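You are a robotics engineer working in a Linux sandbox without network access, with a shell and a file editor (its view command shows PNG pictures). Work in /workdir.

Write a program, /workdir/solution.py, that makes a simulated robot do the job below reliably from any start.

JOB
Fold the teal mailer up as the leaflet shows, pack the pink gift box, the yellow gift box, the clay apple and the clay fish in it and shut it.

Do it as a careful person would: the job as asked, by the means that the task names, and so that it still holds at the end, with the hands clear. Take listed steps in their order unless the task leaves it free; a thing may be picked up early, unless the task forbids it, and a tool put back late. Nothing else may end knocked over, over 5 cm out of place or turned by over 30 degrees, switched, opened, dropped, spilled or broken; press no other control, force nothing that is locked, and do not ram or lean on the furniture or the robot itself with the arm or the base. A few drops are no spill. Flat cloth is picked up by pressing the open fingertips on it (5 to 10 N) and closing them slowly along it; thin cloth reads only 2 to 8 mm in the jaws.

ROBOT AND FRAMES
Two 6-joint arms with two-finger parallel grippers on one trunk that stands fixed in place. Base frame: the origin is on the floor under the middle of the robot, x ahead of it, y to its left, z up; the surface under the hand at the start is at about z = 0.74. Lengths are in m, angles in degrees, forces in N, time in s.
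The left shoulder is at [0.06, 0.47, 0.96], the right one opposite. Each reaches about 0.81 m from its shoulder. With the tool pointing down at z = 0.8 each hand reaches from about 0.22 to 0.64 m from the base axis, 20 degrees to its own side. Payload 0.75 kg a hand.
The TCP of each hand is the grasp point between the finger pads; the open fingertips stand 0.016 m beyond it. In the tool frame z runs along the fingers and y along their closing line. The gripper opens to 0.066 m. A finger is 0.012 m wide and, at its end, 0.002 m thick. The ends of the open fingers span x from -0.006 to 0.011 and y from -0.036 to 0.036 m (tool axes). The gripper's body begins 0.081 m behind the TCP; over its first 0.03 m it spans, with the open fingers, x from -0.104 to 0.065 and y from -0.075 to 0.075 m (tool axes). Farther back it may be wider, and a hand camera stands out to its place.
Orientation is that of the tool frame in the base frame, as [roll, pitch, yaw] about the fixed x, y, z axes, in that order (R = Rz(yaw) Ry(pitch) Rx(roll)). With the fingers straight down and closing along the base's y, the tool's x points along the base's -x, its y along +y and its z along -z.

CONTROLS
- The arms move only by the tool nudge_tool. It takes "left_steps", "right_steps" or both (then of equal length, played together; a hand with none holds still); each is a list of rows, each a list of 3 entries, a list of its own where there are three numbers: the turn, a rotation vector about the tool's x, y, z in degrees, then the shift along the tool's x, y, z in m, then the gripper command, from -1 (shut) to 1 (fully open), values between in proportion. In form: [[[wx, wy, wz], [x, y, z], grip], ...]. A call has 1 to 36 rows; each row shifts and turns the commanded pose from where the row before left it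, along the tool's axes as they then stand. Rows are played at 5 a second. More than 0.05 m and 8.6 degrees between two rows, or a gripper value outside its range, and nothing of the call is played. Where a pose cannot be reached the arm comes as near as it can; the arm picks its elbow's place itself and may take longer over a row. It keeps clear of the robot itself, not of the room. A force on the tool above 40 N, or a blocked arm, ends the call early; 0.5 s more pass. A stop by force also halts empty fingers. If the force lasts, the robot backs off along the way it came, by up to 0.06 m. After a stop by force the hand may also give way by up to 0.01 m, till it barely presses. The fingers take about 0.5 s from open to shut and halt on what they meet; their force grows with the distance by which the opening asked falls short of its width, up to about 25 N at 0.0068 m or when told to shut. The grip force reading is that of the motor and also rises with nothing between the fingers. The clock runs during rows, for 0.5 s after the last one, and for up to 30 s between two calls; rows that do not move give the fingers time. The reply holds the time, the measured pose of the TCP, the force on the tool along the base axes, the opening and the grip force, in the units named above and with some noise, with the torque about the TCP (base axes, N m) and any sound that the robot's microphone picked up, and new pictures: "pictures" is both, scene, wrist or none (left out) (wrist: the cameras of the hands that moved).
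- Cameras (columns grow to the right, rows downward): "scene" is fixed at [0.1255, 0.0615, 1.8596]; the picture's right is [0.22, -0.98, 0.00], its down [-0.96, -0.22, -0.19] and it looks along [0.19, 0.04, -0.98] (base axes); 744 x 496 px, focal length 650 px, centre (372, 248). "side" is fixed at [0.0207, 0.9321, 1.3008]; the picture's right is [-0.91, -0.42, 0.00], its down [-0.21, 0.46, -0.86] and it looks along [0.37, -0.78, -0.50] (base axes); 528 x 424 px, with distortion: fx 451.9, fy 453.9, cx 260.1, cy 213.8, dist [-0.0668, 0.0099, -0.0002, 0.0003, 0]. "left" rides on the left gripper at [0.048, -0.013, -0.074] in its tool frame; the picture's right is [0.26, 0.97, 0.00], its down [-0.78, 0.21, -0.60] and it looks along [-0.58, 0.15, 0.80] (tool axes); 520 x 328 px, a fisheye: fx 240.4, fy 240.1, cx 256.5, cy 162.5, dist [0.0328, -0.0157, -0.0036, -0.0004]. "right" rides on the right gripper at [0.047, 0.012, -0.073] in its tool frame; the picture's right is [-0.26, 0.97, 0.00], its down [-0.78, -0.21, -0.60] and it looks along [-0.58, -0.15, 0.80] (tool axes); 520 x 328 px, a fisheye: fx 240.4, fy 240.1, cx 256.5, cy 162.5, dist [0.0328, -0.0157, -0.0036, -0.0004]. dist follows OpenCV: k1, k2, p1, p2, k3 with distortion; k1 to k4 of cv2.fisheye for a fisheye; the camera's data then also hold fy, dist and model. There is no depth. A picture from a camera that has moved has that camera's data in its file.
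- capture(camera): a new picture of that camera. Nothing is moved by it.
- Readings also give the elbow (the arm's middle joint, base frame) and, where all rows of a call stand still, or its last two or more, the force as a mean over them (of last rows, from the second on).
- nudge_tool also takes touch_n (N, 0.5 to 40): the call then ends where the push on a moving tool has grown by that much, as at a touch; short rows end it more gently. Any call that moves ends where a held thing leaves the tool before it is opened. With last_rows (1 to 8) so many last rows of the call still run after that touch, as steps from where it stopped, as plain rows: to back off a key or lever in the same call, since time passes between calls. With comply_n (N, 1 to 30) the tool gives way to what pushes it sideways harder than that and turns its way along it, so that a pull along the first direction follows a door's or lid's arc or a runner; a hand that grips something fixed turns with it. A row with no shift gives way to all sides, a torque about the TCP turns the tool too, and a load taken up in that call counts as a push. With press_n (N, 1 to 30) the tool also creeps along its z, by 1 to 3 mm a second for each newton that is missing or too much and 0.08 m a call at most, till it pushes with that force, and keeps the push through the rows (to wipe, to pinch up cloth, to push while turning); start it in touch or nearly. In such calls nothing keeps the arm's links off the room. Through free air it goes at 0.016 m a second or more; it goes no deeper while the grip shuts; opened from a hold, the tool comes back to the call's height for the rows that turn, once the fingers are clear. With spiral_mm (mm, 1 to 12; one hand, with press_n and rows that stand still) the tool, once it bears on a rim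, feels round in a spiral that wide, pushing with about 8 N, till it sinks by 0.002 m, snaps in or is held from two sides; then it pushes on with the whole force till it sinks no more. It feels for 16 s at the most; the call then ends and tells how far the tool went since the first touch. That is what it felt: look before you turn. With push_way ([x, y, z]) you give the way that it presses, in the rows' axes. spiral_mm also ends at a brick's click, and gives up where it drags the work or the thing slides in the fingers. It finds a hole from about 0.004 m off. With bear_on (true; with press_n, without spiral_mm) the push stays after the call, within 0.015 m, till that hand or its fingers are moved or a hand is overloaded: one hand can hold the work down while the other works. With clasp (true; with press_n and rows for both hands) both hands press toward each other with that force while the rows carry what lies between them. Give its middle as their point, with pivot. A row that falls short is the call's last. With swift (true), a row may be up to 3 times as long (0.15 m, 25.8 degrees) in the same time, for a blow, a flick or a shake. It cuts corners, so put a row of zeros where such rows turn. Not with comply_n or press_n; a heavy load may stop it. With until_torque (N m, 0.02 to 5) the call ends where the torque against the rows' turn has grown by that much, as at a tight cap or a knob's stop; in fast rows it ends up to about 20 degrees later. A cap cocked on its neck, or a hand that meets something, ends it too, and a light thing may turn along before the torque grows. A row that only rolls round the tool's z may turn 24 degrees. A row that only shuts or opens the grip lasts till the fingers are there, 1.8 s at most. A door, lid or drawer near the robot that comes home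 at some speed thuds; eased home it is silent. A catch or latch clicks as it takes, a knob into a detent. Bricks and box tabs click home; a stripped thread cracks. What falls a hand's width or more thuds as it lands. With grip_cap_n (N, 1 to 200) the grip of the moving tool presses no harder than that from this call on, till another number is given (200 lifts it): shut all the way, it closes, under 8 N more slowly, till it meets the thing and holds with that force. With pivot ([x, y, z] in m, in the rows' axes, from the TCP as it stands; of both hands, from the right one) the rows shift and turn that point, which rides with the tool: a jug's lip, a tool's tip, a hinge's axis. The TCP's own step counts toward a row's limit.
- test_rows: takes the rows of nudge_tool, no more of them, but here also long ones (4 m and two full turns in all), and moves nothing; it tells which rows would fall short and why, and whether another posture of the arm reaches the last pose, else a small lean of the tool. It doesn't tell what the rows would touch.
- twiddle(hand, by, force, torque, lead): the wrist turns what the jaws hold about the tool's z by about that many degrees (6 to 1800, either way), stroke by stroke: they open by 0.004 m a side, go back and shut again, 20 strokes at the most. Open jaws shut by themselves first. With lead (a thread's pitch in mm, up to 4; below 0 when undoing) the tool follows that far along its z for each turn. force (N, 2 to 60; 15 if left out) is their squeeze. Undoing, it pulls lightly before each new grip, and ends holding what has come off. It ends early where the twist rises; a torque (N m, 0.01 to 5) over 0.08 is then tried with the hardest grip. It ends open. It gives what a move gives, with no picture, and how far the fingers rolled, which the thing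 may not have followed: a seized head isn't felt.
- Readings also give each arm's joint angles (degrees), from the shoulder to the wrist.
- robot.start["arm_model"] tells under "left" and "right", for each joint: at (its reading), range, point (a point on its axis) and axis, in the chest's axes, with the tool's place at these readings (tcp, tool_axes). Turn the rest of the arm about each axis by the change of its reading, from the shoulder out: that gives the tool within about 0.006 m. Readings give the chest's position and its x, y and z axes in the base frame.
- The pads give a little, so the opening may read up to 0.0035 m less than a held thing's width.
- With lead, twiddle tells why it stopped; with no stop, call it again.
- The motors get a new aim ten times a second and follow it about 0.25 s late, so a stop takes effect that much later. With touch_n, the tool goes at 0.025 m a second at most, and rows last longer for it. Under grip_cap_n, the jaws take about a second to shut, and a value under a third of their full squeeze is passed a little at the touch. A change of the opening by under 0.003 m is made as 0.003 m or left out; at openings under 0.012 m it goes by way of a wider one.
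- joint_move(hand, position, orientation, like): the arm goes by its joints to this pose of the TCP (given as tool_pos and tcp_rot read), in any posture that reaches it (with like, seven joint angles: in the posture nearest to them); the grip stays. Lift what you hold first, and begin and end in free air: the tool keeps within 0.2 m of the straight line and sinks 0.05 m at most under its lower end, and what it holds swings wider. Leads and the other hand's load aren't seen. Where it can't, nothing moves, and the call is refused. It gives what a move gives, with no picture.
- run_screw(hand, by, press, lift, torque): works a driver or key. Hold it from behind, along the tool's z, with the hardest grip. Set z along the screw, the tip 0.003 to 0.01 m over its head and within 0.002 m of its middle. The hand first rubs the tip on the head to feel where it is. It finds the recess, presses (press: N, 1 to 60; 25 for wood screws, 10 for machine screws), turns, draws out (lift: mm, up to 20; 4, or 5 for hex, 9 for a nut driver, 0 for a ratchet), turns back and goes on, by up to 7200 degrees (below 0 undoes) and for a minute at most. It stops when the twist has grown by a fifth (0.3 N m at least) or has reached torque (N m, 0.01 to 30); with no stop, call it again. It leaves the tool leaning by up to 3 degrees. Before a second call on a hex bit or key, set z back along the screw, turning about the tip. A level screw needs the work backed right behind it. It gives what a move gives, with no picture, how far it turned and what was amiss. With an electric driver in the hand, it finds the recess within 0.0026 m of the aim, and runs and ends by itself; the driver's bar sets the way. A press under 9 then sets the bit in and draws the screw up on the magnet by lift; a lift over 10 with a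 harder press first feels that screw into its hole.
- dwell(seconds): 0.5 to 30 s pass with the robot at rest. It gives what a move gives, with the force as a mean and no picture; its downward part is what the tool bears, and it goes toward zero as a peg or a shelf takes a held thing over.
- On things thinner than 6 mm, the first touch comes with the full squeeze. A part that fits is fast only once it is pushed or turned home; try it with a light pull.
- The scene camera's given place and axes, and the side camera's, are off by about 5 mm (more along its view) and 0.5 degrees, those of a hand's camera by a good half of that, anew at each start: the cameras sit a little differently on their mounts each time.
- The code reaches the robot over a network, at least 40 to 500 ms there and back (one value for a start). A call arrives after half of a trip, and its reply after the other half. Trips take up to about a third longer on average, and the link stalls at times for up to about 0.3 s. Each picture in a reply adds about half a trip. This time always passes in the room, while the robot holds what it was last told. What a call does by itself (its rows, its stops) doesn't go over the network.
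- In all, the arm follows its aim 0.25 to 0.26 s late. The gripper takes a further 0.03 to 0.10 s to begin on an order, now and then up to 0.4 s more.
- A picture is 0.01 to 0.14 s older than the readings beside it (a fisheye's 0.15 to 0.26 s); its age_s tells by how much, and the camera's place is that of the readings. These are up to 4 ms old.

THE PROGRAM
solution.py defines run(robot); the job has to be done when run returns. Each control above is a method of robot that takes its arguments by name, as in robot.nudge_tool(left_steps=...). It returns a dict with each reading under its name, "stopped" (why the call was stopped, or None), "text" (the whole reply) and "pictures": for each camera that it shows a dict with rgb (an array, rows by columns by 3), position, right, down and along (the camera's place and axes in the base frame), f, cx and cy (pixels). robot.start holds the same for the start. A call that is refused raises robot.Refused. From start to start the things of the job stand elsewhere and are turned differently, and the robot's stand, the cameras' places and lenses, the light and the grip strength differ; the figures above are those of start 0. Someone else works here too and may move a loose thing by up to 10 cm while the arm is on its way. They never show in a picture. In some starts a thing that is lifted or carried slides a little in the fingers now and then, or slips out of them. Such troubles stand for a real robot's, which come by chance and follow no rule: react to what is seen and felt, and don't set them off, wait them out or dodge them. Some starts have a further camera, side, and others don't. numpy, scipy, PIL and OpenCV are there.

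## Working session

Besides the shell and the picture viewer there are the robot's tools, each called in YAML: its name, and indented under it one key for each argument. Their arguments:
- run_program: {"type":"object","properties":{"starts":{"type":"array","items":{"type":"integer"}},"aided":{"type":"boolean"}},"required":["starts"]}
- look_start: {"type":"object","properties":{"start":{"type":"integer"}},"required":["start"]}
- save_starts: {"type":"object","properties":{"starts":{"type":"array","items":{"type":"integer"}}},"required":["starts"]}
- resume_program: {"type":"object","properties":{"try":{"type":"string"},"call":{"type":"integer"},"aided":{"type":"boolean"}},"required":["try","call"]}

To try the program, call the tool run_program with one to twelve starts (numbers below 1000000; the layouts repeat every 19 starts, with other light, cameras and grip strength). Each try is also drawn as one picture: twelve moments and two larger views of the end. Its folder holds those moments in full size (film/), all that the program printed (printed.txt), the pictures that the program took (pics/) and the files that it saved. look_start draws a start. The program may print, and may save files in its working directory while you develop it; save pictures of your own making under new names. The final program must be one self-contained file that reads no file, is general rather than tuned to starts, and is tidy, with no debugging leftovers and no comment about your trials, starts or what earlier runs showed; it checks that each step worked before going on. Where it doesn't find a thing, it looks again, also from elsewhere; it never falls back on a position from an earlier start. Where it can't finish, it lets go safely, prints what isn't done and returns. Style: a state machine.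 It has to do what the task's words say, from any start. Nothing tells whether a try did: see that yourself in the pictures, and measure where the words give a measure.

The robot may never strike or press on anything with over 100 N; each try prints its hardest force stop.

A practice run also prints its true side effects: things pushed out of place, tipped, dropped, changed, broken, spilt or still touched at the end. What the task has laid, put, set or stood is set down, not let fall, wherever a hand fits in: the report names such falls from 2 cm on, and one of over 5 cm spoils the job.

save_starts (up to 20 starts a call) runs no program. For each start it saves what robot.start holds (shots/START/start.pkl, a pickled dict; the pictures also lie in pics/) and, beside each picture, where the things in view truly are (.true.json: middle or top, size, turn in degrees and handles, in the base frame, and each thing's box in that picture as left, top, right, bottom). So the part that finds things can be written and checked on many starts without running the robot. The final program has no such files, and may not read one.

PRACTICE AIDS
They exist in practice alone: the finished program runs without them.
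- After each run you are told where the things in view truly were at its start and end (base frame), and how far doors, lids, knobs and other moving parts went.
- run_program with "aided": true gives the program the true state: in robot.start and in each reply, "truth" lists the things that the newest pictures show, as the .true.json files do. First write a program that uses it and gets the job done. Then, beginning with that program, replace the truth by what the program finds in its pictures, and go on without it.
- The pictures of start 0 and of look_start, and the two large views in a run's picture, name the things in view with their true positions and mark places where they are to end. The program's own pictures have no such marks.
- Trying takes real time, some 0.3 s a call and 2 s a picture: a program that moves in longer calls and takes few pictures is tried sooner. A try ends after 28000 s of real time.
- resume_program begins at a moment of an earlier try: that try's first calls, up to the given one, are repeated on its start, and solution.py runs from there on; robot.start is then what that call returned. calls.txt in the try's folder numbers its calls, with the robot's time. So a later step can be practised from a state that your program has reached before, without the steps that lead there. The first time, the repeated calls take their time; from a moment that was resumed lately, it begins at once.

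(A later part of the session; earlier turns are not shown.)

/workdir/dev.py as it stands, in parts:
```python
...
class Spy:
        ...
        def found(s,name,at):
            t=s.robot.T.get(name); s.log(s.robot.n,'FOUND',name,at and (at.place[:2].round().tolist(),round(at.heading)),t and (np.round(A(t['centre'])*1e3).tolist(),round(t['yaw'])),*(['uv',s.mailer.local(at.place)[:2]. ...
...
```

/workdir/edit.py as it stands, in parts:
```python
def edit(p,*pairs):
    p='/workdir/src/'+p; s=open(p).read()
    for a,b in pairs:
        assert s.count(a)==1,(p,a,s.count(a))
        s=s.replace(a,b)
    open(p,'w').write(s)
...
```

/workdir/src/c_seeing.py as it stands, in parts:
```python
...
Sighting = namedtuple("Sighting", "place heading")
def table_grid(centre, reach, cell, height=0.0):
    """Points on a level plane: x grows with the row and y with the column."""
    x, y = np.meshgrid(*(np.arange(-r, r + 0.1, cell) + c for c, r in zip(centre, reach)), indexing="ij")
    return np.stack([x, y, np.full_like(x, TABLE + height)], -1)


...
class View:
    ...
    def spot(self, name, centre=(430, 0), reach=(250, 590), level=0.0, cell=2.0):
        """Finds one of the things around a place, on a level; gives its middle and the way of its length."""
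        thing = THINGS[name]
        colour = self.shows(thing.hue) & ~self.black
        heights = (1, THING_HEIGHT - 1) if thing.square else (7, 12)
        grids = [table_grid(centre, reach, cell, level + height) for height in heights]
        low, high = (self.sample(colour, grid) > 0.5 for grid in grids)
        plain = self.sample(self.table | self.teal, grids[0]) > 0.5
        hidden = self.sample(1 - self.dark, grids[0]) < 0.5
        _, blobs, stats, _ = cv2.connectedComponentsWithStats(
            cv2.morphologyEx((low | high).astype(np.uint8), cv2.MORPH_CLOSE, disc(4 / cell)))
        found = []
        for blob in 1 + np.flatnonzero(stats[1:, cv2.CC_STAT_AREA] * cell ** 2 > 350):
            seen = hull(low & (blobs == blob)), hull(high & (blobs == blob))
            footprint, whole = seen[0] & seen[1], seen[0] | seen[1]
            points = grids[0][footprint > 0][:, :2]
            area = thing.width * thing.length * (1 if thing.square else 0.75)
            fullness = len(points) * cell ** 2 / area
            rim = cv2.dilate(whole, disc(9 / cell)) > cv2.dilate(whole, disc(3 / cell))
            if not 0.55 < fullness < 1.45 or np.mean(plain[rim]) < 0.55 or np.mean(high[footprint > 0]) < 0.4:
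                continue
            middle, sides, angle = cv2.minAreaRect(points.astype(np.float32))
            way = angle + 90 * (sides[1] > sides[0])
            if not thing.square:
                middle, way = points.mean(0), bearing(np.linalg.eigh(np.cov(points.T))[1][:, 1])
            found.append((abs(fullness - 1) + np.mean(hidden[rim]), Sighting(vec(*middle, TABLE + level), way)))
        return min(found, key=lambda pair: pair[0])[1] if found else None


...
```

```bash
cd /workdir && cat src/d_carrying.py && cat src/g_job.py
```

```text
# ---------------------------------------------------------------- carrying

GROUND = Frame.on_table(0, 0, 0)
HAND_CORNERS = np.array([(x, y, z) for xs, ys, zs in (
    ((-32, 22), (-75, 75), (-81,)), ((-104, 65), (-25, 25), (-81, -120)), ((-30, 30), (-32, 32), (-215,)))
    for x in xs for y in ys for z in zs]) - TIP
STAND_EDGE, STAND_TOP = 200.0, 110.0     # the hands keep ahead of the robot's stand or above it
GRIP_HEIGHT, CARRY, HOVER, OVER_WALL, TRAVEL = 4.0, 42.0, 70.0, 88.0, 125.0     # heights of the fingertips
GENTLE_GRIP, FULL_GRIP = 5.0, 200.0
WORK_ZONE = 360.0                        # the things lie farther out than this while the mailer is folded
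PARKING = [(x, y) for y in (410, 460) for x in (390, 320, 460)]
DRAG_SPOTS = [(u * su, v * sv) for u, v in ((122, 0), (115, 84), (65, 88), (0, 88), (50, 0))
              for su in SIDES for sv in ENDS] + [(u, 170) for u in (-55, 0, 55)]

Grasp = namedtuple("Grasp", "twist lean")
Grasp.__doc__ = "The angle from a thing's length to the hand's camera block, and the fingers' lean toward that block."
Slot = namedtuple("Slot", "u v twist lean")
SLOTS = {
    "pink gift box": Slot(25, 28, 90, -20),
    "yellow gift box": Slot(25, -19, 90, 0),
    "clay apple": Slot(-34, 29, 0, -20),
    "clay fish": Slot(-34, -18, 0, 0),
}


def hand_for(name):
    return int(np.sign(SLOTS[name].u))


def is_round(name):
    return THINGS[name].length < 1.15 * THINGS[name].width


def parking_grasps(name):
    twists = range(0, 360, 30) if is_round(name) else range(0, 360, 90) if THINGS[name].square else \
        [twist + off for twist in (0, 180) for off in (0, -30, 30)]
    return [Grasp(twist, lean) for twist in twists for lean in (0, 15, -15, 25, -25, 35, -35)]


def packing_grasps(name):
    slot = SLOTS[name]
    return [Grasp(slot.twist + twist, slot.lean) for twist in range(0, 360, 30 if is_round(name) else 180)]


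def grasp_axes(grasp, at):
    return tool(at.heading + grasp.twist, grasp.lean, at.heading + grasp.twist)


def over(at, height):
    return vec(*at.place[:2], height)


class Carrier(Watcher):
    """The moves that carry the four things and slide the flat blank."""

    def __init__(self, robot):
        super().__init__(robot)
        self.lag, self.held = dict.fromkeys(SIDES, 11.0), None

    def effort(self, name, grasp, at):
        """How awkward it is to hold a thing this way where `at` says; infinite if the hand cannot."""
        arm, axes = self.arms[hand_for(name)], grasp_axes(grasp, at)
        corners = Frame(over(at, GRIP_HEIGHT), axes)(HAND_CORNERS)
        postures = [arm.joints_for(GROUND(over(at, height)), axes, NEUTRAL) for height in (GRIP_HEIGHT, TRAVEL)]
        if any(q is None or q[1] > 66 or abs(q[3]) > 100 or q[4] < 15 or abs(q[5]) > 160 for q in postures) \
                or np.any((corners[:, 0] < STAND_EDGE) & (corners[:, 2] < STAND_TOP)):
            return np.inf
        fingers = at.place[:2] + np.outer((-38, 38), axes[:2, 1])
        crowding = sum(np.maximum(48 - np.linalg.norm(fingers - other.place[:2], axis=1), 0).sum()
                       for other_name, other in self.things.items() if other_name != name)
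        askew = 0 if is_round(name) else abs(wrap(grasp.twist, 90))
        return abs(grasp.lean) + askew + 0.1 * abs(postures[0][5]) + 4 * crowding \
            + 0.3 * max(corners[:, 0].max() - 520, 0)

    def easiest(self, name, grasps, at):
        efforts = [self.effort(name, grasp, at) for grasp in grasps]
        return grasps[int(np.argmin(efforts))] if np.isfinite(min(efforts)) else None

    def hover(self, name, grasps):
        """Brings a hand over a thing, until its camera confirms the place; gives the grasp and its axes."""
        side = hand_for(name)
        for _ in range(4):
            before = self.things.pop(name)
            grasp = self.easiest(name, grasps, before)
            if grasp is None:
                raise Stopped(f"the {name} is out of reach")
            above = Way(over(before, TRAVEL), grasp_axes(grasp, before), OPEN, NO_PUSH)
            self.go(GROUND, {side: [above]}, by_joints=True)
            self.go(GROUND, {side: [Way(over(before, HOVER)), Way()]})
            at = self.view(SIDES[side]).spot(name, before.place[:2], (140, 140), cell=1.0)
            if at is None:
                raise Stopped(f"the {name} is not where it was")
            twisted = 0 if is_round(name) else wrap(at.heading - before.heading, 180)
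            self.things[name] = at = at._replace(heading=before.heading + twisted)
            if np.linalg.norm(at.place - before.place) < 15 and abs(twisted) < 15:
                return grasp, grasp_axes(grasp, at)
        raise Stopped(f"the {name} does not lie still")

    def pick(self, name, grasps):
        """Takes a thing gently and lifts it; gives the grasp."""
        side = hand_for(name)
        grasp, axes = self.hover(name, grasps)
        at = self.things.pop(name)
        self.go(GROUND, {side: [Way(over(at, 32), axes), Way(over(at, 14)), Way()]}, step=12)
        if GROUND.local(self.arms[side].pose.origin)[2] > 18:
            raise Stopped(f"the fingers came down on the {name}")
        self.go(GROUND, {side: [Way(over(at, GRIP_HEIGHT)), Way()]}, step=5)
        self.go(GROUND, {side: [Way(grip=SHUT)] + [Way()] * 5}, grip_cap_n=GENTLE_GRIP)
        self.held = name
        self.check_hold()
        self.go(GROUND, {side: [Way(over(at, CARRY)), Way()]}, step=12)
        self.check_hold()
        return grasp

    def check_hold(self):
        name, thing = self.held, THINGS[self.held]
        if not thing.width - 14 < self.arms[hand_for(name)].width < thing.length + 7:
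            self.held = None
            raise Stopped(f"the {name} is not in the fingers")

    def set_down(self, frame, tip):
        """Lowers the held thing until it stands, lets go and rises again."""
        side = hand_for(self.held)
        self.go(frame, {side: [Way(tip + 26 * UP)]}, step=15)
        self.check_hold()
        for height, force in ((12, 0), (6, 0), (0, 1.5)):
            self.go(frame, {side: [Way(tip + height * UP, push=-force * UP), Way(), Way()]}, step=4)
            if frame.local(self.arms[side].pose.origin)[2] > tip[2] + height + 5.5:
                break
        self.held = None
        self.arms[side].grip = opening(min(self.arms[side].width + 11, FULL_OPENING))
        self.go(frame, {side: [Way()] * 4}, grip_cap_n=FULL_GRIP)
        self.go(frame, {side: [Way(tip + 40 * UP, push=NO_PUSH), Way(vec(*tip[:2], TRAVEL))]}, step=20)

    def park(self, name):
        """Moves a thing out of the hands' way, to where it is easily taken for packing."""
        side = hand_for(name)
        grasp = self.pick(name, parking_grasps(name))
        places = [Sighting(GROUND(vec(x, -side * y, 0)), way) for x, y in PARKING for way in range(0, 360, 30)]

        def cost(at):
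            nearest = min((np.linalg.norm(other.place - at.place) for other in self.things.values()), default=np.inf)
            return self.effort(name, grasp, at) + 10 * max(100 - nearest, 0) + 0.3 * abs(at.place[1]) \
                + min(self.effort(name, later, at) for later in packing_grasps(name))

        at = min(places, key=cost)
        self.go(GROUND, {side: [Way(over(at, CARRY), grasp_axes(grasp, at))]}, step=20, by_joints=True)
        self.set_down(GROUND, over(at, GRIP_HEIGHT))
        self.found(name, self.view(SIDES[side]).spot(name, at.place[:2], (140, 140), cell=1.0))

    def pack(self, name):
        """Sets a thing on its place in the mailer."""
        side, slot = hand_for(name), SLOTS[name]
        beside = vec(side * 190, slot.v - 10, 0)
        self.pick(name, packing_grasps(name))
        self.go(self.mailer, {side: [Way(beside + CARRY * UP, tool(270, slot.lean, 270))]}, step=20, by_joints=True)
        self.check_hold()
        self.go(self.mailer, {side: [Way(vec(side * 150, beside[1], OVER_WALL)), Way(vec(slot.u, slot.v, OVER_WALL)),
                                     Way()]}, step=15)
        self.set_down(self.mailer, vec(slot.u, slot.v, BOARD + GRIP_HEIGHT))
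        self.found(name, self.view(SIDES[side]).spot(name, self.mailer.origin[:2], (100, 110), BOARD, cell=1.0))
        self.go(self.mailer, {side: [Way(vec(side * ASIDE[0], beside[1], TRAVEL))]})
        self.look()

    def slide_blank(self, goal):
        """Slides the blank toward a place with a fingertip of each hand; these lag, so they go a little far."""
        start, flat = self.mailer, self.folds["back"] < 10
        twist, shift = np.clip(wrap(goal.yaw - start.yaw), -40, 40), goal.origin - start.origin
        stages = [Frame.on_table(*(start.origin + shift * share)[:2], start.yaw + twist * share)
                  for share in np.linspace(0, 1, 6)]
        axes = {side: AHEAD.axes @ mirrored(Way(axes=tool(90 if flat else 0, 30, 180)), side).axes for side in SIDES}

        def leverage(side, spot):
            track = np.array([stage(spot) for stage in stages])
            if track[:, 0].min() < 280 or any(self.arms[side].joints_for(tip, axes[side], NEUTRAL) is None
                                              for tip in [*track, track[-1] + vec(20, 0, 0)]):
                return -np.inf
            return np.min([-side * (tip - stage.origin)[1] for tip, stage in zip(track, stages)])

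        choice = [vec(u, v, BOARD) for u, v in DRAG_SPOTS if flat or v == 0]
        spots = {side: max(choice, key=lambda spot: leverage(side, spot)) for side in SIDES}
        drifts = {side: stages[-1](spot) - start(spot) for side, spot in spots.items()}
        ahead = {side: drift / max(np.linalg.norm(drift), 6) for side, drift in drifts.items()}

        def tip(side, stage, height=0.0, force=0.0, pull=0.0):
            lead = ahead[side] * self.lag[side] * (stage is not start)
            return Way(stage(spots[side]) + lead + height * UP, axes[side], SHUT, force * (pull * ahead[side] - UP))

        def play(*ways, **options):
            self.go(Frame(), {side: [tip(side, *way) for way in ways] for side in SIDES}, **options)

        play((start, 110), by_joints=True)
        play((start, 11), step=20)
        play((start, 0, 3), (start, 0, 8), (start, 0, 8), step=3)
        play(*[(stage, 0, 8, 0.3) for stage in stages], (stages[-1], 0, 8), (stages[-1], 0, 8), step=6)
        play((stages[-1], 5), (stages[-1], 110), step=20)
        self.shape = Shape(stages[-1], self.folds)
        self.look()
        for side, spot in spots.items():
            self.lag[side] = np.clip(self.lag[side] + 0.6 * (stages[-1](spot) - self.mailer(spot)) @ ahead[side], 0, 25)


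# ---------------------------------------------------------------- the state machine

TRIES = {"slide_blank": 10, "crease_lid": 5, "park": 5, "pack": 5, "find_things": 10, "recover": 12}
TIPPED_LID, TUCKED_LID, SHUT_LID = 10.0, 70.0, 82.0     # the least angles that the lid shows at these stages


class Job(Closer):
    """What has been seen and felt decides the next state; each state ends by looking at what it has done."""

    def __init__(self, robot):
        super().__init__(robot)
        self.tries = Counter()

    @property
    def loose(self):
        return [name for name in SLOTS if name not in self.packed]

    @property
    def shut(self):
        return self.lid_home and self.folds["lid"] >= SHUT_LID

    def to_slide(self, place, twist):
        """Whether the blank still has to be slid to a place; the longer that takes, the less exact it need be."""
        slack = 1 + 0.25 * max(self.tries["slide_blank", place] - 3, 0)
        return self.off(place, vec(10, 20) * slack, twist * slack)

    def next_state(self):
        """The state to enter, as a method's name and its arguments; None once the job is done."""
        if self.shape is None:
            return ("survey",)
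        return self.next_clearing() or self.next_wall() or self.next_side() or self.next_packing() \
            or self.next_closing()

    def next_clearing(self):
        """Each loose thing has to be known, out of the way of the folding, and easy to take."""
        if any(name not in self.things for name in self.loose):
            return ("find_things",)
        for name in sorted(self.loose, key=lambda name: -abs(self.things[name].place[1])):
            at = self.things[name]
            in_the_way = len(self.latched) < 2 and abs(at.place[1]) < WORK_ZONE
            if in_the_way or self.easiest(name, packing_grasps(name), at) is None:
                return "park", name
        return None

    def next_wall(self):
        """The front and back walls are creased, each crease leaving a gap for the next, and stood up."""
        folds = self.folds
        if folds["back"] < 15:
            if self.to_slide(NEAR_PLACE, 6):
                return "slide_blank", NEAR_PLACE
            if folds["lid"] + folds["back"] < 6:
                return ("crease_lid",)
            return ("crease_front",) if folds["front"] < 8 else ("lift_lid",)
        if folds["front"] < 55:
            return ("slide_blank", WORK_PLACE) if self.to_slide(WORK_PLACE, 4) else ("raise_front",)
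        if folds["lid"] < 60 and self.off(WORK_PLACE, (22, 40), 12):
            return "fetch_back", 1 if self.mailer.origin[1] > 0 else -1
        return ("raise_back",) if folds["back"] < 60 else None

    def next_side(self):
        """The ears go in, and then each side wall is rolled over them until its tabs click."""
        folds = self.folds
        for side, name in SIDES.items():
            if side not in self.latched and min(folds[f"{name} {end} ear"] for end in ENDS.values()) < 60:
                return "fold_ears", side
        for side, name in reversed(SIDES.items()):
            if side not in self.latched:
                if folds[f"{name} outer"] > 80:
                    return "seat_side", side
                if self.latched and folds["lid"] > 1:
                    return "open_lid", -side
                return "fold_side" if folds[f"{name} top"] + folds[f"{name} inner"] > 45 else "bend_side", side
        return None

    def next_packing(self):
        return ("pack", self.loose[0]) if self.loose else None

    def next_closing(self):
        """The lid's flaps are folded, led into the mailer, and the lid is pressed home."""
        folds = self.folds
        for side, name in SIDES.items():
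            if folds[f"{name} wing"] < BENT_WING:
                return "fold_flaps", side
        if folds["lid"] < TIPPED_LID or folds["tuck"] < BENT_TUCK:
            return "fold_flaps", -1
        if folds["lid"] < TUCKED_LID:
            return "tuck_in", 1
        return None if self.shut else ("press_lid", 1)

    def survey(self):
        """Finds the flat blank and calibrates by it; each new attempt has the hands somewhere else."""
        self.both(AHEAD, [LOOKOUTS[self.tries["survey",] - 1]], by_joints=True)
        self.realign()
        self.shape = search(self.view("scene"), Shape(Frame.on_table(360, 0, -90), {}), range(-180, 180, 6), 250)
        if self.gauge() < 0.7:
            self.shape = None

    def find_things(self):
        self.seek([name for name in self.loose if name not in self.things])

    def withdraw(self):
        """Sets down what is still held, lets go, and draws both hands back along their fingers."""
        for arm in self.arms.values():
            arm.relax()
        if self.held and not self.lost_hold:
            side = hand_for(self.held)
            below = vec(*self.arms[side].pose.origin[:2], GRIP_HEIGHT)
            with suppress(Stopped):
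                self.move(GROUND, {side: [Way(below)]}, step=5, touch_n=10)
        self.held = None
        for arm in self.arms.values():
            arm.grip = max(arm.grip, opening(min(arm.width + 14, FULL_OPENING)))
        self.move(GROUND, {side: [Way()] * 4 for side in SIDES}, grip_cap_n=FULL_GRIP)
        for side, arm in self.arms.items():
            at = GROUND.inverse() @ arm.pose
            back = at.origin - at.axes[:, 2] * 70
            for tip in (back, vec(*back[:2], max(back[2], TRAVEL))) if at.origin[2] < 2 * TRAVEL else ():
                with suppress(Stopped):
                    self.move(GROUND, {side: [Way(tip)]}, step=15)

    def recover(self):
        self.withdraw()
        if self.shape is not None:
            self.look()

    def undone(self):
        """The parts of the job that are left."""
        return ["folding the mailer up"] * (len(self.latched) < 2) \
            + [f"packing the {name}" for name in self.loose] + ["shutting it"] * (not self.shut)

    def run(self):
        """Goes from state to state; one that is cut short leads to `recover`, one that keeps failing to Trouble."""
        state = self.next_state()
        while state:
            self.tries[state] += 1
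            if self.tries[state] > TRIES.get(state[0], 3):
                raise Trouble(f"{state[0]} did not work")
            try:
                getattr(self, state[0])(*state[1:])
                state = self.next_state()
            except (Stopped, self.robot.Refused) as reason:
                print(f"{state[0]} was interrupted: {reason}")
                state = ("recover",)


def run(robot):
    job = Job(robot)
    try:
        job.run()
        print("The mailer is folded, packed and shut.")
    except Exception as reason:
        with suppress(Stopped, robot.Refused):
            job.withdraw()
        print(f"Gave up: {reason}. Not done: {', '.join(job.undone())}.")
```

```bash
cd /workdir && python3 - <<'P'
from edit import *
edit('c_seeing.py',
("        grids = [table_grid(centre, reach, cell, level + height) for height in heights]\n",
 "        grids = [table_grid(centre, np.add(reach, 40), cell, level + height) for height in heights]\n"),
("""            found.append((abs(fullness - 1) + np.mean(hidden[rim]), Sighting(vec(*middle, TABLE + level), way)))
""",
"""            if np.all(np.abs(np.subtract(middle, centre)) < reach):
                found.append((abs(fullness - 1) + np.mean(hidden[rim]), Sighting(vec(*middle, TABLE + level), way)))
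"""))
P
cat edit.py; git diff --stat 2>/dev/null; time python3 t29.py 200 280
```

```text
def edit(p,*pairs):
    p='/workdir/src/'+p; s=open(p).read()
    for a,b in pairs:
        assert s.count(a)==1,(p,a,s.count(a))
        s=s.replace(a,b)
    open(p,'w').write(s)
def swap(p,start,end,new):
    p='/workdir/src/'+p; s=open(p).read(); a=s.index(start); b=s.index(end,a) if end else len(s)
    open(p,'w').write(s[:a]+new+s[b:])
200 10 scene:yellow none; scene:fish none; scene:apple none
201 11 scene:yellow none; scene:apple none
203 13 scene:apple none
205 15 scene:fish none
206 16 scene:yellow none
207 17 scene:pink none
209 0 scene:pink none; scene:yellow none; scene:fish none; right:yellow none
210 1 scene:pink none
211 2 scene:pink none; scene:yellow none
212 3 scene:fish none
213 4 scene:fish none
214 5 scene:yellow none
215 6 scene:pink none
216 7 scene:yellow none
217 8 scene:pink none; scene:apple none
219 10 scene:apple none
220 11 scene:pink none; scene:yellow off [25.  2.]
221 12 scene:fish none
223 14 scene:pink none
224 15 scene:yellow none; scene:apple none
225 16 scene:pink none; scene:fish none; scene:apple none
226 17 scene:yellow none; scene:fish none
227 18 scene:yellow none; scene:fish none
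228 0 right:yellow none
230 2 scene:yellow none; scene:fish none; scene:apple none
231 3 scene:yellow none; scene:fish none
232 4 scene:yellow none; scene:fish none
233 5 scene:pink none
234 6 scene:pink none
236 8 scene:apple none
239 11 scene:fish none
240 12 scene:pink none; scene:yellow none; scene:fish none
241 13 scene:fish none; right:yellow none
242 14 scene:pink none; scene:fish none
245 17 scene:yellow none
246 18 scene:pink none; scene:fish none
249 2 scene:yellow none
250 3 scene:yellow none; scene:fish none
252 5 scene:pink none; left:fish off [57. 24.]; left:apple off [55. 36.]
255 8 scene:pink off [ 15. -24.]; scene:yellow off [  8. -24.]
256 9 scene:pink none
259 12 scene:pink none; scene:fish none
261 14 scene:fish none
263 16 scene:pink none; scene:fish none
264 17 scene:yellow none
269 3 scene:yellow none; right:yellow none
270 4 scene:pink none
271 5 scene:yellow none
275 9 scene:pink none
277 11 scene:pink none
278 12 scene:yellow none; scene:apple none
279 13 scene:fish none
Counter({'scene': 320, 'right': 320, 'left': 320, 'mailer': 80})
real	0m50.723s
user	0m48.720s
sys	0m3.255s
```

```bash
cd /workdir && cat t23.py && timeout 550 python3 t23.py 086 2>&1 | tail -30
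```

```text
"""re-runs spot() on all hover/park/pack pictures of runs"""
from dev import *
import sys
def cases(pattern):
  for run in sorted(glob.glob('/workdir/runs/%s*'%pattern)):
    H=pickle.load(open(run+'/hist.pkl','rb')); caps=[int(l.split()[0]) for l in open(run+'/calls.txt') if 'capture' in l]
    pics=[f for f in sorted(glob.glob(run+'/pics/*.png')) if not os.path.basename(f).startswith('000')]
    caps=caps[-len(pics):]; tags={}; state={}; st=None
    for l in open(run+'/log.txt'):
        w=l.split()
        if not w or not w[0].isdigit(): continue
        if w[1]=='=====': st=l
        elif ':' in w[1]: tags[int(w[0])]=w[1]; state[int(w[0])]=st
    for n,f in zip(caps,pics):
        t=tags.get(n-1,'')
        if t.startswith(('hover','set_down')) and n in H:
            name=[k for k in THINGS if k in state[n-1]][0]; T,d=pickle.loads(H[n]); cam=f[:-4].split('_')[-1]
            v=View(pic(f)); v.arm=d['arms'][CAMERAS[cam]]; v.joints=v.arm.joints; v.pose=true_pose(v,d['errors'][cam])
            yield run,n,f,name,v,T[name],t.startswith('set_down') and 'pack' in state[n-1],d
if __name__=='__main__':
  for pat in sys.argv[1:]:
    for run,n,f,name,v,t,inbox,d in cases(pat):
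        c=A(t['centre'][:2])*1e3
        at=v.spot(name,d['shape'].mailer.origin[:2],(100,110),BOARD,cell=1.) if inbox else v.spot(name,c+(5,-3),(140,140),cell=1.)
        e=at and (at.place[:2]-c).round(1).tolist(); h=at and round(wrap(at.heading-t['yaw']-90,180))
        if at is None or np.abs(e).max()>2.5 or (abs(h)>5 and 'apple' not in name) or 'fish' in name: print(run[-11:],n,os.path.basename(f),name,'box' if inbox else '',e,h)
086_start28 66 080_left.png clay fish  [-4.2, 9.3] 1
086_start28 87 105_left.png clay fish  [-6.0, 9.2] 1
086_start28 99 120_left.png clay fish  [-7.0, 8.5] 0
086_start28 102 123_right.png yellow gift box  [-3.0, 6.8] 0
086_start28 114 138_right.png yellow gift box  [1.5, 6.5] 0
086_start28 442 489_right.png pink gift box  [-0.5, 5.1] 0
086_start28 455 502_right.png pink gift box box [-5.1, 5.5] -1
086_start28 463 510_right.png yellow gift box  [0.0, 6.5] 0
086_start28 476 523_right.png yellow gift box box [-5.8, 5.6] -1
086_start28 484 531_left.png clay apple  [-7.6, 6.3] 85
086_start28 497 544_left.png clay apple box [-1.2, 5.0] 88
086_start28 505 552_left.png clay fish  [-7.5, 8.6] 1
086_start28 518 565_left.png clay fish box [-1.3, 4.5] 0
086_start29 31 037_left.png clay fish  [-3.7, -1.2] 0
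086_start29 43 053_left.png clay fish  [-3.5, -0.8] -1
086_start29 58 073_left.png clay apple  [-3.5, -1.2] 75
086_start29 406 449_left.png clay apple  [-3.4, -1.5] 87
086_start29 427 470_left.png clay fish  [-3.6, -1.3] 0
086_start29 440 483_left.png clay fish box [-0.7, -0.4] -1
086_start30 31 036_right.png yellow gift box  [-3.5, -0.5] 0
086_start30 43 052_right.png yellow gift box  [-3.0, -2.5] 0
086_start30 46 056_left.png clay apple  [-0.5, -2.9] 89
086_start30 61 076_right.png pink gift box  [-3.3, -2.3] -1
086_start30 73 091_right.png pink gift box  [-5.5, -2.5] -1
086_start30 378 423_right.png pink gift box  [-5.0, -2.5] -1
086_start30 399 444_right.png yellow gift box  [-4.0, -2.0] 0
086_start30 412 457_right.png yellow gift box box [-2.6, -1.6] -2
086_start30 433 478_left.png clay apple box [-2.6, -2.3] 85
086_start30 441 486_left.png clay fish  [-0.2, -1.2] -1
086_start30 454 499_left.png clay fish box [-0.9, -1.7] -1
```

```bash
cd /workdir && cat src/e_folding.py src/f_closing.py
```

```text
# ---------------------------------------------------------------- folding

NEAR_PLACE = Frame.on_table(383, -92, -90)   # here the flat lid stays clear of the leaflet
WORK_PLACE = Frame.on_table(390, 0, -90)     # here the hands stay clear of the robot's stand
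WALL_HOLD = vec(-46, -WALL_HINGE, 9)     # where the holding hand clamps the front wall
WALL_HOLD_AXES = tool(180, 12, 0)
BASE_HOLD = Way(vec(5, -20, 4), tool(0, 36, 0), opening(50))
FRONT_HOLD = Way(vec(10, -86, 4), to_front(5) @ tool(0, 22, 0), opening(24))     # presses the flat front wall down


def finger_at(point, axes, width, toward, push=NO_PUSH):
    """The way that puts the tip of the finger which lies farther `toward` on a point."""
    across = axes[:, 1] * np.sign(axes[:, 1] @ heading(toward))
    return Way(point - across * width / 2, axes, opening(width), push)


def on_panel(name, u, v, folds):
    """A point on the outer face of a panel, and the panel's axes."""
    frame = panel_frames(folds)[name]
    return frame(vec(u, v, 0)), frame.axes


def swung(point, angle, end=1):
    """Where a point of the flat blank goes as all behind the back wall's hinge, or the front wall's, turns up."""
    hinge = vec(0, end * WALL_HINGE, BOARD / 2)
    return hinge + to_front(angle) @ (point - hinge)


def behind_wing(angle, u, force=0, under=None, end=1):
    """The way that lays one finger behind the wing, with the lid swung up by `angle`."""
    normal = to_front(angle) @ UP
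    axes = tool(90, 50, 180) @ about_z(-min(angle, 100))
    under = 12 * max(0, 1 - angle / 90) if under is None else under
    tip = swung(vec(u, WALL_HINGE + 128, 0), angle, end) - normal * under + axes[:, 1] * FULL_OPENING / 2
    return Way(tip, axes, OPEN, normal * force)


def on_inner_wall(outer, top, inner, distance):
    """A point just off the right inner wall's outer face, `distance` from its crease, and the way it gives."""
    point, axes = on_panel("right inner", INNER_HINGE + distance, -3,
                           {"right outer": outer, "right top": top, "right inner": inner})
    return point - axes[:, 2], axes[:, 2]


def astride(u, z, width=None, push=NO_PUSH):
    """The way that holds the fingers across a side wall; they are shut if no width is given."""
    return Way(vec(u, -3, z), to_front(20) @ tool(270), SHUT if width is None else opening(width), push)


class Folder(Carrier):
    """The folding moves. Each is written for the right hand at work on the right side, the left one holding."""

    def off(self, place, reach, twist):
        """Whether the mailer is farther from a place than this, or more turned."""
        return np.any(np.abs(self.mailer.origin - place.origin)[:2] > reach) \
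            or abs(wrap(self.mailer.yaw - place.yaw)) > twist

    def act(self, side, work=None, hold=None, **options):
        paths = {s: [mirrored(way, side) for way in ways] for s, ways in ((side, work), (-side, hold)) if ways}
        self.go(self.mailer, paths, **options)

    def squeeze(self, side, work, hold=None, **options):
        """Like act, for closing the fingers on card that gives way, which the robot may take for a lost hold."""
        for _ in range(4):
            try:
                return self.act(side, work, hold, **options)
            except Stopped:
                if not self.lost_hold:
                    raise
                self.act(side, hold=[Way()])
        raise Stopped("the fingers found no hold")

    def where(self, side):
        """Where the fingertips of one hand are, as on the right side of the mailer."""
        return self.mailer.local(self.arms[side].pose.origin) * vec(side, 1, 1)

    def aside(self, side, work=None, hold=None):
        """Turns the hands, beside the mailer, into the poses that these ways have."""
        self.act(side, work and [Way(ASIDE, work.axes, work.grip, NO_PUSH)],
                 hold and [Way(ASIDE * vec(-1, 1, 1), hold.axes, hold.grip, NO_PUSH)], by_joints=True)

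    def hold_down(self, side, way, force, work=None):
        """Sets the holding hand down, and presses from where it has truly come to rest."""
        over = way.tip + vec(0, -6, 95)
        self.act(side, hold=[Way(over, way.axes, way.grip)])
        self.act(side, work, [Way(way.tip + 11 * UP)], step=20)
        self.act(side, hold=[Way(way.tip, push=-5 * UP)], step=2.5)
        arm = self.arms[-side]
        arm.aim = arm.joints + arm.offsets
        self.act(side, hold=[Way(push=-force * UP * 0.7), Way(push=-force * UP), Way()])

    def let_go(self, side, work=None):
        """Takes the holding hand up and aside."""
        at = self.mailer.local(self.arms[-side].goal.origin) * vec(side, 1, 1)
        self.act(side, work, [Way(at + 6 * UP, push=NO_PUSH), Way(at + vec(-10, -6, 95)), Way(ASIDE * vec(-1, 1, 1))])

    def hold_wall(self, side, work=None):
        """Holds the mailer down by its front wall, which the fingers clamp upright."""
        holding = Way(WALL_HOLD + vec(0, -6, 91), WALL_HOLD_AXES, opening(60))
        self.aside(side, work and work[0], holding)
        self.act(side, hold=[holding])
        self.act(side, work, [Way(WALL_HOLD + vec(0, -4, 31)), Way(WALL_HOLD + 24 * UP)], step=20)
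        self.act(side, hold=[Way(grip=opening(width)) for width in (45, 30, 18, 12, 12)] + [Way(WALL_HOLD)], step=8)
        self.act(side, hold=[Way(grip=opening(width)) for width in (6, 0, 0)])
        self.act(side, hold=[Way(push=-force * UP) for force in (8, 15, 22, 22)])

    def release_wall(self, side):
        self.act(side, hold=[Way(push=NO_PUSH), Way(grip=opening(14)), Way(), Way(), Way(WALL_HOLD + 24 * UP),
                             Way(grip=opening(40))])
        self.let_go(side)

    def leave_wall(self, side):
        """Takes the working hand aside, and slides the mailer back to the working place before letting it go."""
        self.act(side, [Way(ASIDE)], [Way(push=NO_PUSH)])
        if self.off(WORK_PLACE, 6, 2):
            self.shape = Shape(WORK_PLACE, self.folds)
            self.act(side, hold=[Way(WALL_HOLD + UP, WALL_HOLD_AXES), Way(), Way()], step=4, swing=2)
        self.release_wall(side)

    def fetch_back(self, side):
        """Brings a mailer with upright walls back to the working place."""
        self.hold_wall(side)
        self.leave_wall(side)
        self.look()

    def crease_lid(self):
        """Lifts a wing's edge by friction until the lid's crease gives, which leaves a gap under the wing."""
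        corner, outward = vec(112, 215.4, 0), heading(71)
        steep = turn(np.cross(UP, outward) * 8) @ tool(161, 28, 161)

        def edge(angle, along=0.0, across=0.0, off=0.0, up=0.0):
            point = swung(corner + outward * off, angle) + UP * (2 + up)
            return finger_at(point, steep, FULL_OPENING, 71, to_front(angle) @ (UP * across - outward * along))

        self.expected = {"lid": (-3, 11, 40), "back": (-3, 0, 20)}
        self.aside(1, edge(0), BASE_HOLD)
        self.act(1, [edge(0, off=9, up=70)])
        self.hold_down(1, BASE_HOLD, 25, [edge(0, off=9, up=15), edge(0, across=-3, off=9)])
        self.act(1, [edge(0, 0, -3), edge(0, 9, -2), Way(), Way()], [Way(), Way(push=4 * outward - 25 * UP)], step=4)
        self.act(1, [edge(0.5, 9), edge(12, 9, 2), edge(20, 9, 2), edge(37, 8, 2)], step=3)
        self.act(1, [edge(22, 3), edge(14, off=12), edge(14, off=18, up=70)], [Way(push=-20 * UP)], step=8)
        self.let_go(1, [Way(ASIDE)])
        self.look()

    def slip_under_wing(self, holding, force):
        """Holds the blank down, and slips a finger into the gap under the right wing."""
        self.aside(1, behind_wing(0, 155), holding)
        self.hold_down(1, holding, force, [behind_wing(0, 165, under=-70), behind_wing(0, 150, under=-15)])
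        self.act(1, [behind_wing(0, 146, under=-4), behind_wing(0, 114, under=-4)], step=8)

    def crease_front(self):
        """With the front wall held down, lifts all the rest by a wing, which leaves a gap under that wall."""
        self.expected = {"front": (-3, 18, 50), "lid": (-3, 11, 40), "back": (-3, 0, 40)}
        self.slip_under_wing(FRONT_HOLD, 22)
        self.act(1, [behind_wing(4, 104, 1, 2, -1), behind_wing(9, 96, 1, 6, -1)], step=6)
        self.act(1, [behind_wing(angle, 94, 1.5, 8, -1) for angle in (20, 30, 40, 52)], step=10)
        self.wait(4)
        self.act(1, [behind_wing(angle, u, 0, 8, -1) for angle, u in ((40, 98), (25, 106), (12, 125), (10, 175))],
                 step=15)
        self.let_go(1, [behind_wing(10, 175, under=-60, end=-1), Way(ASIDE)])
        self.look()

    def lift_lid(self):
        """Swings the lid up by a wing until the back wall's crease gives."""
        self.expected = {"back": (0, 30, 70), "lid": (-5, 11, 50)}
        self.slip_under_wing(BASE_HOLD, 24)
        self.act(1, [behind_wing(6, 104, 1, 2), behind_wing(14, 96, 2)], step=6)
        self.act(1, [behind_wing(angle, u, 2.5) for angle, u in ((25, 94), (40, 96), (55, 102), (70, 108), (80, 110))],
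                 step=8)
        self.act(1, [behind_wing(angle, u) for angle, u in ((65, 112), (50, 115), (35, 170))], step=14)
        self.let_go(1, [Way(ASIDE)])
        self.look()

    def raise_front(self):
        """Hooks a finger under the front wall's edge, then bends the wall far over so that it stays upright."""
        steep, leaning = to_front(8) @ tool(180, 18, 180), to_front(10) @ tool(180, 35, 180)

        def at(v, z, push=NO_PUSH, axes=steep, width=FULL_OPENING):
            return finger_at(vec(24, v, z), axes, width, 270, push)

        def face(angle, force):
            point, axes = on_panel("front", 24, -WALL_HINGE - 44, {"front": angle})
            return at(point[1], point[2] + 4, force * axes[:, 2], leaning, 26)

        holding = Way(vec(-12, 26, 6), tool(5, 40, 5) @ about_z(-12), opening(28))
        self.expected = {"front": (0, 85, 100), "left front ear": (-45, -5, 10), "right front ear": (-45, -5, 10)}
        self.aside(1, at(0, 0), holding)
        self.act(1, [at(-126, 70)])
        self.hold_down(1, holding, 25, [at(-126, 25), at(-123, 4)])
        self.act(1, [at(-112, 5, vec(0, 1, 0)), at(-104, 16, vec(0, 3, 1)), at(-95, 28, vec(0, 4, 1)),
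                     at(-80, 38, vec(0, 4, 1), leaning, 46), at(-61, 44, vec(0, 4, 0), leaning, 26)],
                 [Way(push=vec(0, -3, -25))], step=6)
        self.act(1, [face(105, 5), face(120, 5), face(135, 5), face(150, 7)], step=6)
        self.wait(10)
        self.act(1, [face(angle, 0) for angle in range(135, 59, -15)], step=12)
        self.let_go(1, [at(-90, 100, axes=leaning, width=26), Way(ASIDE)])
        self.look()

    def raise_back(self):
        """Bends the back wall far over, with a finger behind one of the lid's wings, so that it stays upright."""
        holding = Way(vec(-138, -12, 7), tool(0, 50, 0), OPEN)
        self.expected = {"back": (20, 82, 110), "lid": (-5, 12, 50),
                         "left back ear": (-45, -10, 20), "right back ear": (-45, -10, 20)}
        self.aside(1, behind_wing(25, 0), holding)
        self.hold_down(1, holding, 28, [behind_wing(25, 170), behind_wing(25, 105)])
        self.act(1, [behind_wing(angle, 94, 2.5) for angle in (45, 60, 75, 90, 105, 120, 132, 143, 154)], step=8)
        self.wait(10)
        self.act(1, [behind_wing(angle, u) for angle, u in ((135, 95), (120, 100), (100, 110), (80, 118), (74, 170))],
                 step=12)
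        self.let_go(1, [Way(ASIDE)])
        self.look()

    def fold_ears(self, side):
        """Swings the two ears of one side far in, so that they stay square to their walls."""
        def ear(end, angle, force=0, r=44, z=14):
            along, normal = vec(cosd(angle), -end * sind(angle), 0), vec(sind(angle), end * cosd(angle), 0)
            poses = ((151, 45, 195), (88, 50, 168)) if end > 0 else ((124, 48, 163), (150, 42, 168))
            axes = tool(*(np.interp(angle, (0, 148), pair) for pair in zip(*poses)))
            return Way(vec(EAR_HINGE, 60 * end, z) + along * r + normal * 5, axes, SHUT, -normal * force)

        self.expected = {"front": (55, 78, 100), "back": (55, 78, 100),
                         **{f"{SIDES[side]} {end} ear": (-30, 90, 130) for end in ENDS.values()}}
        self.hold_wall(side, [ear(1, -30, r=110, z=60)])
        for end in (1, -1):
            self.act(side, [ear(end, 0, r=72, z=25), ear(end, -32, r=68), ear(end, -32)], step=20)
            self.act(side, [ear(end, angle, 2.5) for angle in (-15, 0, 20, 40, 60, 80, 100, 120, 135, 148)], step=8)
            self.wait(8)
            self.act(side, [ear(end, angle) for angle in (120, 95, 70)] + [ear(end, 40, r=90, z=30)], step=15)
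        self.leave_wall(side)
        self.look()

    def set_back_wall(self, side):
        """Nudges the back wall upright again, which the ears have pushed out."""
        self.aside(side, behind_wing(76, 0))
        self.act(side, [behind_wing(76, 170), behind_wing(76, 105)], step=20)
        self.act(side, [behind_wing(104, 105, 1.5)] + [Way()] * 4, step=8)
        self.act(side, [behind_wing(82, 108), behind_wing(82, 170), Way(ASIDE)], step=20)

    def slip_under_side(self, side):
        """Lifts the held mailer a little, to get a finger under the flat side wall."""
        def flat(u, z):
            return finger_at(vec(u, -3, z), tool(90, 42, 180), FULL_OPENING, 0)

        self.act(side, [flat(250, 40), flat(240, 14)], [Way(push=NO_PUSH), Way(WALL_HOLD + 40 * UP)], step=8)
        self.act(side, [flat(230, 7), flat(196, 7)], step=8)
        self.act(side, hold=[Way(WALL_HOLD)], step=6)
        self.act(side, hold=[Way(push=-force * UP) for force in (8, 15, 22, 22)])

    def bend_side(self, side):
        """Bends a side wall's two outer creases; the second one goes farthest with the wall let back out."""
        def under(outer, top, distance, force, lean, along=0):
            point, normal = on_inner_wall(outer, top, 12, distance)
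            return finger_at(point, tool(90, lean, 180), FULL_OPENING, 0, normal * force + about_y(90) @ normal * along)

        name = SIDES[side]
        raised = self.folds[f"{name} outer"]
        start = under(raised - 18, 0, 22, 0, 42)
        self.expect_side(side, 48, 58, 5)
        self.hold_wall(side)
        self.aside(side, start)
        if raised < 25:
            self.slip_under_side(side)
        else:
            self.act(side, [start._replace(tip=start.tip - 70 * start.axes[:, 2]), start], step=12)
        self.act(side, [under(outer, 14, 22, 2, max(42, 33 + outer / 5)) for outer in (20, 32, 45, 60, 75)
                        if outer > min(raised, 70)], step=6)
        self.act(side, [under(90, 10, 23, 4, 50, 1), under(90, 22, 23, 7, 50, 3), under(90, 38, 21, 7, 50, 3),
                        under(90, 55, 17, 7, 50, 2), under(90, 70, 14, 7, 50, 2)], step=4)
        self.act(side, [under(84, 74, 13, 8, 48, 2), under(76, 84, 13, 8, 45, 2), under(68, 94, 13, 8, 42, 2),
                        under(58, 104, 13, 8, 40, 1), under(48, 114, 13, 8, 38)], step=3)
        self.wait(3)
        self.act(side, [under(48, 87, 13, 0, 40), under(45, 57, 13, 0, 42), Way(vec(150, -3, 110))], step=10)
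        self.leave_wall(side)
        self.look()

    def expect_side(self, side, outer, top, inner):
        name, walls = SIDES[side], (75, 88, 92) if self.latched else (55, 80, 92)
        self.expected = {f"{name} outer": (0, outer, 92), f"{name} top": (0, top, 100),
                         f"{name} inner": (0, inner, 110), "front": walls, "back": walls}

    def roll_side(self, side):
        """Stands the outer wall against the ears and rolls the inner wall over them, down into the mailer."""
        def over(outer, top, inner, distance, force, lean, width=None):
            point, normal = on_inner_wall(outer, top, inner, distance)
            return finger_at(point + vec(1, 0, 0), to_front(20) @ tool(270, lean, 180), width or 98 - point[0], 180,
                             normal * force)

        start = over(36, 58, 5, 12, 0, 15, 45)
        self.aside(side, start)
        self.act(side, [Way(vec(185, -3, 95)), start], step=20)
        self.act(side, [over(55, 60, 5, 12, 1, 15, 45), over(75, 63, 6, 13, 2, 15, 45), over(90, 68, 8, 15, 3, 15, 40)],
                 step=6)
        self.act(side, [over(90, 82, 14, 18, 5, 14), over(90, 90, 30, 22, 6, 11), over(90, 90, 55, 26, 5, 6)], step=3)
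        self.act(side, [astride(81, 36, 34), astride(80, 10, 36), Way()], step=4)

    def note_latch(self, side):
        """Takes a side wall as finished, and the walls that it holds as upright."""
        self.latched.add(side)
        self.assume({f"{SIDES[side]} {part}": 90 for part in ("outer", "top", "inner", "front ear", "back ear")})
        self.expected = {"front": (75, 88, 92), "back": (75, 88, 92), "lid": (-25, self.folds["lid"], 25)}

    def seat_tabs(self, side):
        """Pinches the inner wall's foot over the slots and presses the wall home, listening for its two tabs."""
        for way in (astride(83, 10, 26), astride(85, 11, 20), astride(90, 12)):
            self.squeeze(side, [way, Way(), Way(), Way()])
        self.squeeze(side, [Way()] * 4, grip_cap_n=8)
        wall = self.where(side)[0]
        self.squeeze(side, [Way(push=-10 * UP), astride(wall, 8, push=-22 * UP)] + [Way()] * 5)
        if self.clicks >= 2:
            self.note_latch(side)
        self.squeeze(side, [astride(wall, 8), Way()])
        self.act(side, [astride(wall, 10, 30), Way(), Way(), Way()], grip_cap_n=FULL_GRIP)
        self.act(side, [astride(wall, 78, 30)], step=15)
        self.act(side, [astride(wall - 2, 76), Way(), Way(), Way()])
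        self.act(side, [astride(wall - 2, 64, push=-3 * UP), Way()], step=2.5)
        self.act(side, [Way(push=-force * UP) for force in (8, 13, 18, 22, 26, 26, 26)])
        self.act(side, [Way(push=NO_PUSH), astride(wall, 85)], step=15)
        if self.clicks >= 2:
            self.note_latch(side)
        self.leave_wall(side)
        self.look()

    def fold_side(self, side):
        """Makes the double wall of one side."""
        self.clicks = 0
        self.expect_side(side, 90, 90, 90)
        self.hold_wall(side)
        if not self.latched:
            self.set_back_wall(side)
        self.roll_side(side)
        self.seat_tabs(side)

    def seat_side(self, side):
        """Presses home a double wall that stands but has not clicked."""
        self.expect_side(side, 90, 90, 90)
        self.hold_wall(side)
        self.aside(side, astride(0, 0, 44))
        self.act(side, [astride(185, 95, 44), astride(80, 85, 44), astride(80, 10, 36), Way()], step=10)
        self.seat_tabs(side)

    def open_lid(self, side):
        """Bends the lid back, out of the way, with the fingers astride its edge."""
        def front(lid, u=68, gap=0.0, force=0):
            frame = panel_frames({"back": 88, "lid": lid})["lid"]
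            axes = tool(90, 50, 180) @ about_z(-90 - 0.6 * lid)
            return finger_at(frame(vec(u, LID_HINGE + 72, BOARD + gap)), axes, FULL_OPENING, 270,
                             -frame.axes[:, 2] * force)

        start = self.folds["lid"] - 6
        self.expected = {"lid": (-30, -8, 25)}
        self.hold_wall(side)
        self.aside(side, front(start))
        self.act(side, [front(start, 160, 32), front(start, gap=32)], step=20)
        self.act(side, [front(lid, force=3) for lid in np.linspace(start, -30, 4)], step=8)
        self.wait(3)
        self.act(side, [front(-5, gap=28), front(-5, 160, 28)], step=20)
        self.leave_wall(side)
        self.look()


# ---------------------------------------------------------------- shutting

LEVEL = tool(0, 74, 180)                 # fingers nearly level, pointing in from the right and closing along v
BACK_SET = 88.0                          # where the latched side walls hold the back wall
LID_LENGTH = TUCK_HINGE - LID_HINGE
BENT_TUCK, BENT_WING = 35.0, 60.0         # the least angles at which these count as folded
LID_HOME = 66.0                          # a fingertip on the shut lid is no higher than this


def on_lid(lid, u, height, ahead):
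    """A point `height` from the lid's hinge and `ahead` of its middle plane, toward the inside."""
    return panel_frames({"back": BACK_SET, "lid": lid})["lid"](vec(u, LID_HINGE + height, BOARD / 2 + ahead))


def along_lid(lid):
    return to_front(BACK_SET + lid - 90) @ LEVEL


def lid_press(lid, reach, lean, force):
    """The way that puts the rear one of the open fingers on the lid, `reach` from its front edge."""
    return finger_at(on_lid(lid, -42, LID_LENGTH - reach, -2), to_front(lean) @ tool(180, 16, 180), FULL_OPENING, 90,
                     -force * UP)


class Closer(Folder):
    """The moves that fold the lid's flaps and shut it."""

    def __init__(self, robot):
        super().__init__(robot)
        self.lid_home = False

    def bend_tuck(self, side):
        """Pinches the tuck flap from the side and turns it about its crease."""
        lid = self.folds["lid"]

        def flap(tuck, u, width):
            tip = on_lid(lid, u, LID_LENGTH + 30 * cosd(tuck), 30 * sind(tuck))
            return Way(tip, to_front(BACK_SET + lid + tuck - 90) @ tool(0, 90, 180), opening(width), NO_PUSH)

        tuck = self.folds["tuck"]
        self.aside(side, flap(tuck, 0, 60))
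        self.act(side, [flap(tuck, 150, 60), flap(tuck, 42, 60)])
        self.squeeze(side, [flap(tuck, 42, width) for width in (45, 30, 15, 0, 0, 0)])
        self.squeeze(side, [flap(angle, 42, 0) for angle in np.linspace(tuck, 108, 9)[1:]])
        self.wait(4)
        self.squeeze(side, [flap(angle, 42, 0) for angle in (90, 75, 62)])
        self.act(side, [flap(62, 42, 24), Way(), Way()])
        self.act(side, [flap(62, 150, 24), Way(ASIDE)])

    def flatten_wing(self, side):
        """Pushes one wing round with a finger, and pinches it flat against the lid."""
        lid = self.folds["lid"]

        def wing(angle, gap=2.5, force=4):
            give = np.interp(angle, (0, 15, 45, 90, 135, 150), (0, 13, 15, 11, 5, 3))
            ahead = 35 * sind(angle) - gap * cosd(angle) + give
            width = max(44 * (angle <= 90), ahead + 6)
            tip = on_lid(lid, WING_HINGE + 35 * cosd(angle) + gap * sind(angle), 45, ahead - width / 2)
            return Way(tip, along_lid(lid), opening(width), -force * vec(sind(angle), cosd(angle), 0))

        start = wing(0, 26, 0)
        self.aside(side, start)
        self.act(side, [start._replace(tip=start.tip + vec(50, 0, 0)), start])
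        self.act(side, [wing(0, force=0), wing(15), wing(30), wing(45)], step=6)
        self.act(side, [wing(angle) for angle in (60, 75, 90)], step=6)
        self.squeeze(side, [wing(angle) for angle in (105, 120, 135)], step=5)
        self.squeeze(side, [wing(150, force=0), Way(on_lid(lid, 48, 47, 2), grip=SHUT)] + [Way()] * 3, step=5)
        self.wait(10)

    def free_wing(self, side, lid):
        """Slides the fingers off a flattened wing."""
        self.act(side, [Way(on_lid(lid, 48, 47, 5), along_lid(lid), opening(22), NO_PUSH), Way(), Way()])
        self.act(side, [Way(on_lid(lid, 70, 49, 8), grip=opening(34)), Way(on_lid(lid, 100, 52, 8))], step=8)
        self.act(side, [Way(on_lid(lid, 150, 52, 8)), Way(ASIDE)])

    def tip_lid(self, side, far=48):
        """Swings the lid forward while it is pinched, bearing down on the mailer through it."""
        self.squeeze(side, [Way(on_lid(lid, 48, 47, 2), along_lid(lid), push=-7 * UP)
                            for lid in np.linspace(self.folds["lid"], far, 7)], step=6, swing=5)
        self.wait(5)
        self.squeeze(side, [Way(on_lid(lid, 48, 47, 2), along_lid(lid), push=-3 * UP) for lid in (40, 30)], step=6)

    def tuck_in(self, side):
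        """Forks the lid's front edge, one fingertip on the lid and one on the tuck flap, and leads the flap in.

        The other hand stands behind the back wall as a stop, so that the mailer does not slide away.
        """
        def fork(lid, tuck, reach=35, lift=0.0, down=0, back=0):
            tilt = BACK_SET + lid - 90
            down_lid, down_tuck = vec(0, sind(tilt), -cosd(tilt)), vec(0, -sind(tilt + tuck), cosd(tilt + tuck))
            front = on_lid(lid, -42, LID_LENGTH, 0) + down_tuck * reach + to_front(-90) @ down_tuck * 2
            rear = on_lid(lid, -42, LID_LENGTH, -2)
            if tilt > (180 - tuck) / 2:
                rear = rear + down_lid * reach
            else:
                rear = rear + down_lid * max(0, (rear - front)[2]) / cosd(tilt)
                rear = vec(-42, rear[1] + 2, front[2])
            across, leaning = rear - front, tool(180, np.interp(lid, (25, 54), (25, 16)), 180)
            return Way((front + rear) / 2 + lift * UP, to_front(bearing(across[1:])) @ leaning,
                       opening(np.linalg.norm(across)), vec(0, back, -down))

        def stop(gap, force=0, u=-62, z=40):
            return Way(vec(u, WALL_HINGE + 11 + gap, z), to_front(-22) @ tool(90, 50, 0), SHUT, vec(0, -force, 0))

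        lid, tuck = self.folds["lid"], self.folds["tuck"]
        self.expected = {"lid": (20, 91, 93), "tuck": (40, 88, 110)}
        self.aside(side, fork(lid, tuck), stop(0))
        self.act(side, [Way(ASIDE + 80 * UP), fork(lid, tuck, lift=30), fork(lid, tuck, lift=8)],
                 [stop(30, u=-200, z=100)])
        self.act(side, [fork(angle, tuck + 6, down=2) for angle in np.linspace(lid, 54, 5)], step=5)
        self.act(side, hold=[stop(24, u=-90, z=50), stop(12), stop(0), Way()], step=12)
        bending = ((80, 2), (95, 4), (108, 4), (120, 4))
        self.squeeze(side, [fork(54, angle, down=3, back=force) for angle, force in bending],
                     [stop(0, force) for _, force in bending], step=4, swing=4)
        self.squeeze(side, [fork(angle, 120, down=4, back=4) for angle in (60, 66)], step=3)
        self.squeeze(side, [fork(74, 112, 25, down=4, back=2)], [stop(0, 2)], step=3)
        self.act(side, [lid_press(75, 25, 15, 4), Way()], [stop(0)], step=4)
        self.act(side, [lid_press(82, 28, 8, 5), lid_press(92, 30, 0, 6)], step=4)
        self.act(side, [lid_press(92, 30, 0, 10)], [stop(20), stop(30, u=-200, z=100), Way(ASIDE * vec(-1, 1, 1))])
        self.press_home(side)

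    def press_home(self, side):
        """Presses harder until the lid sinks no more, and feels whether it has come down to the walls' height."""
        for force in (15, 20, 25, 30):
            before = self.where(side)[2]
            self.act(side, [Way(push=-force * UP), Way(), Way()])
            if before - self.where(side)[2] < 1.5:
                break
        self.wait(10)
        self.lid_home = self.where(side)[2] < LID_HOME
        self.act(side, [Way(push=NO_PUSH), Way(vec(-20, -55, 110)), Way(ASIDE)])
        self.look()

    def press_lid(self, side):
        """Presses down a lid whose flaps are in, but which is not yet home."""
        down = lid_press(92, 30, 0, 0)
        self.expected = {"lid": (20, 91, 93)}
        self.aside(side, down)
        self.act(side, [Way(down.tip + 70 * UP), Way(down.tip + 40 * UP)])
        self.act(side, [down, lid_press(92, 30, 0, 10), Way()], step=4)
        self.press_home(side)

    def fold_flaps(self, side):
        """Folds one wing in, and the tuck flap too if it is still flat; after the second wing, tips the lid."""
        wing, other = (f"{SIDES[s]} wing" for s in (side, -side))
        self.expected = {wing: (0, 100, 130), "lid": (-25, self.folds["lid"], 50), "tuck": (0, 60, 100)}
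        self.hold_wall(side)
        if self.folds["tuck"] < BENT_TUCK:
            self.bend_tuck(side)
        self.flatten_wing(side)
        if self.folds[other] < BENT_WING:
            self.free_wing(side, self.folds["lid"])
            self.leave_wall(side)
        else:
            self.expected["lid"] = (-25, 24, 60)
            self.release_wall(side)
            self.tip_lid(side)
            self.free_wing(side, 30)
        self.look()
```

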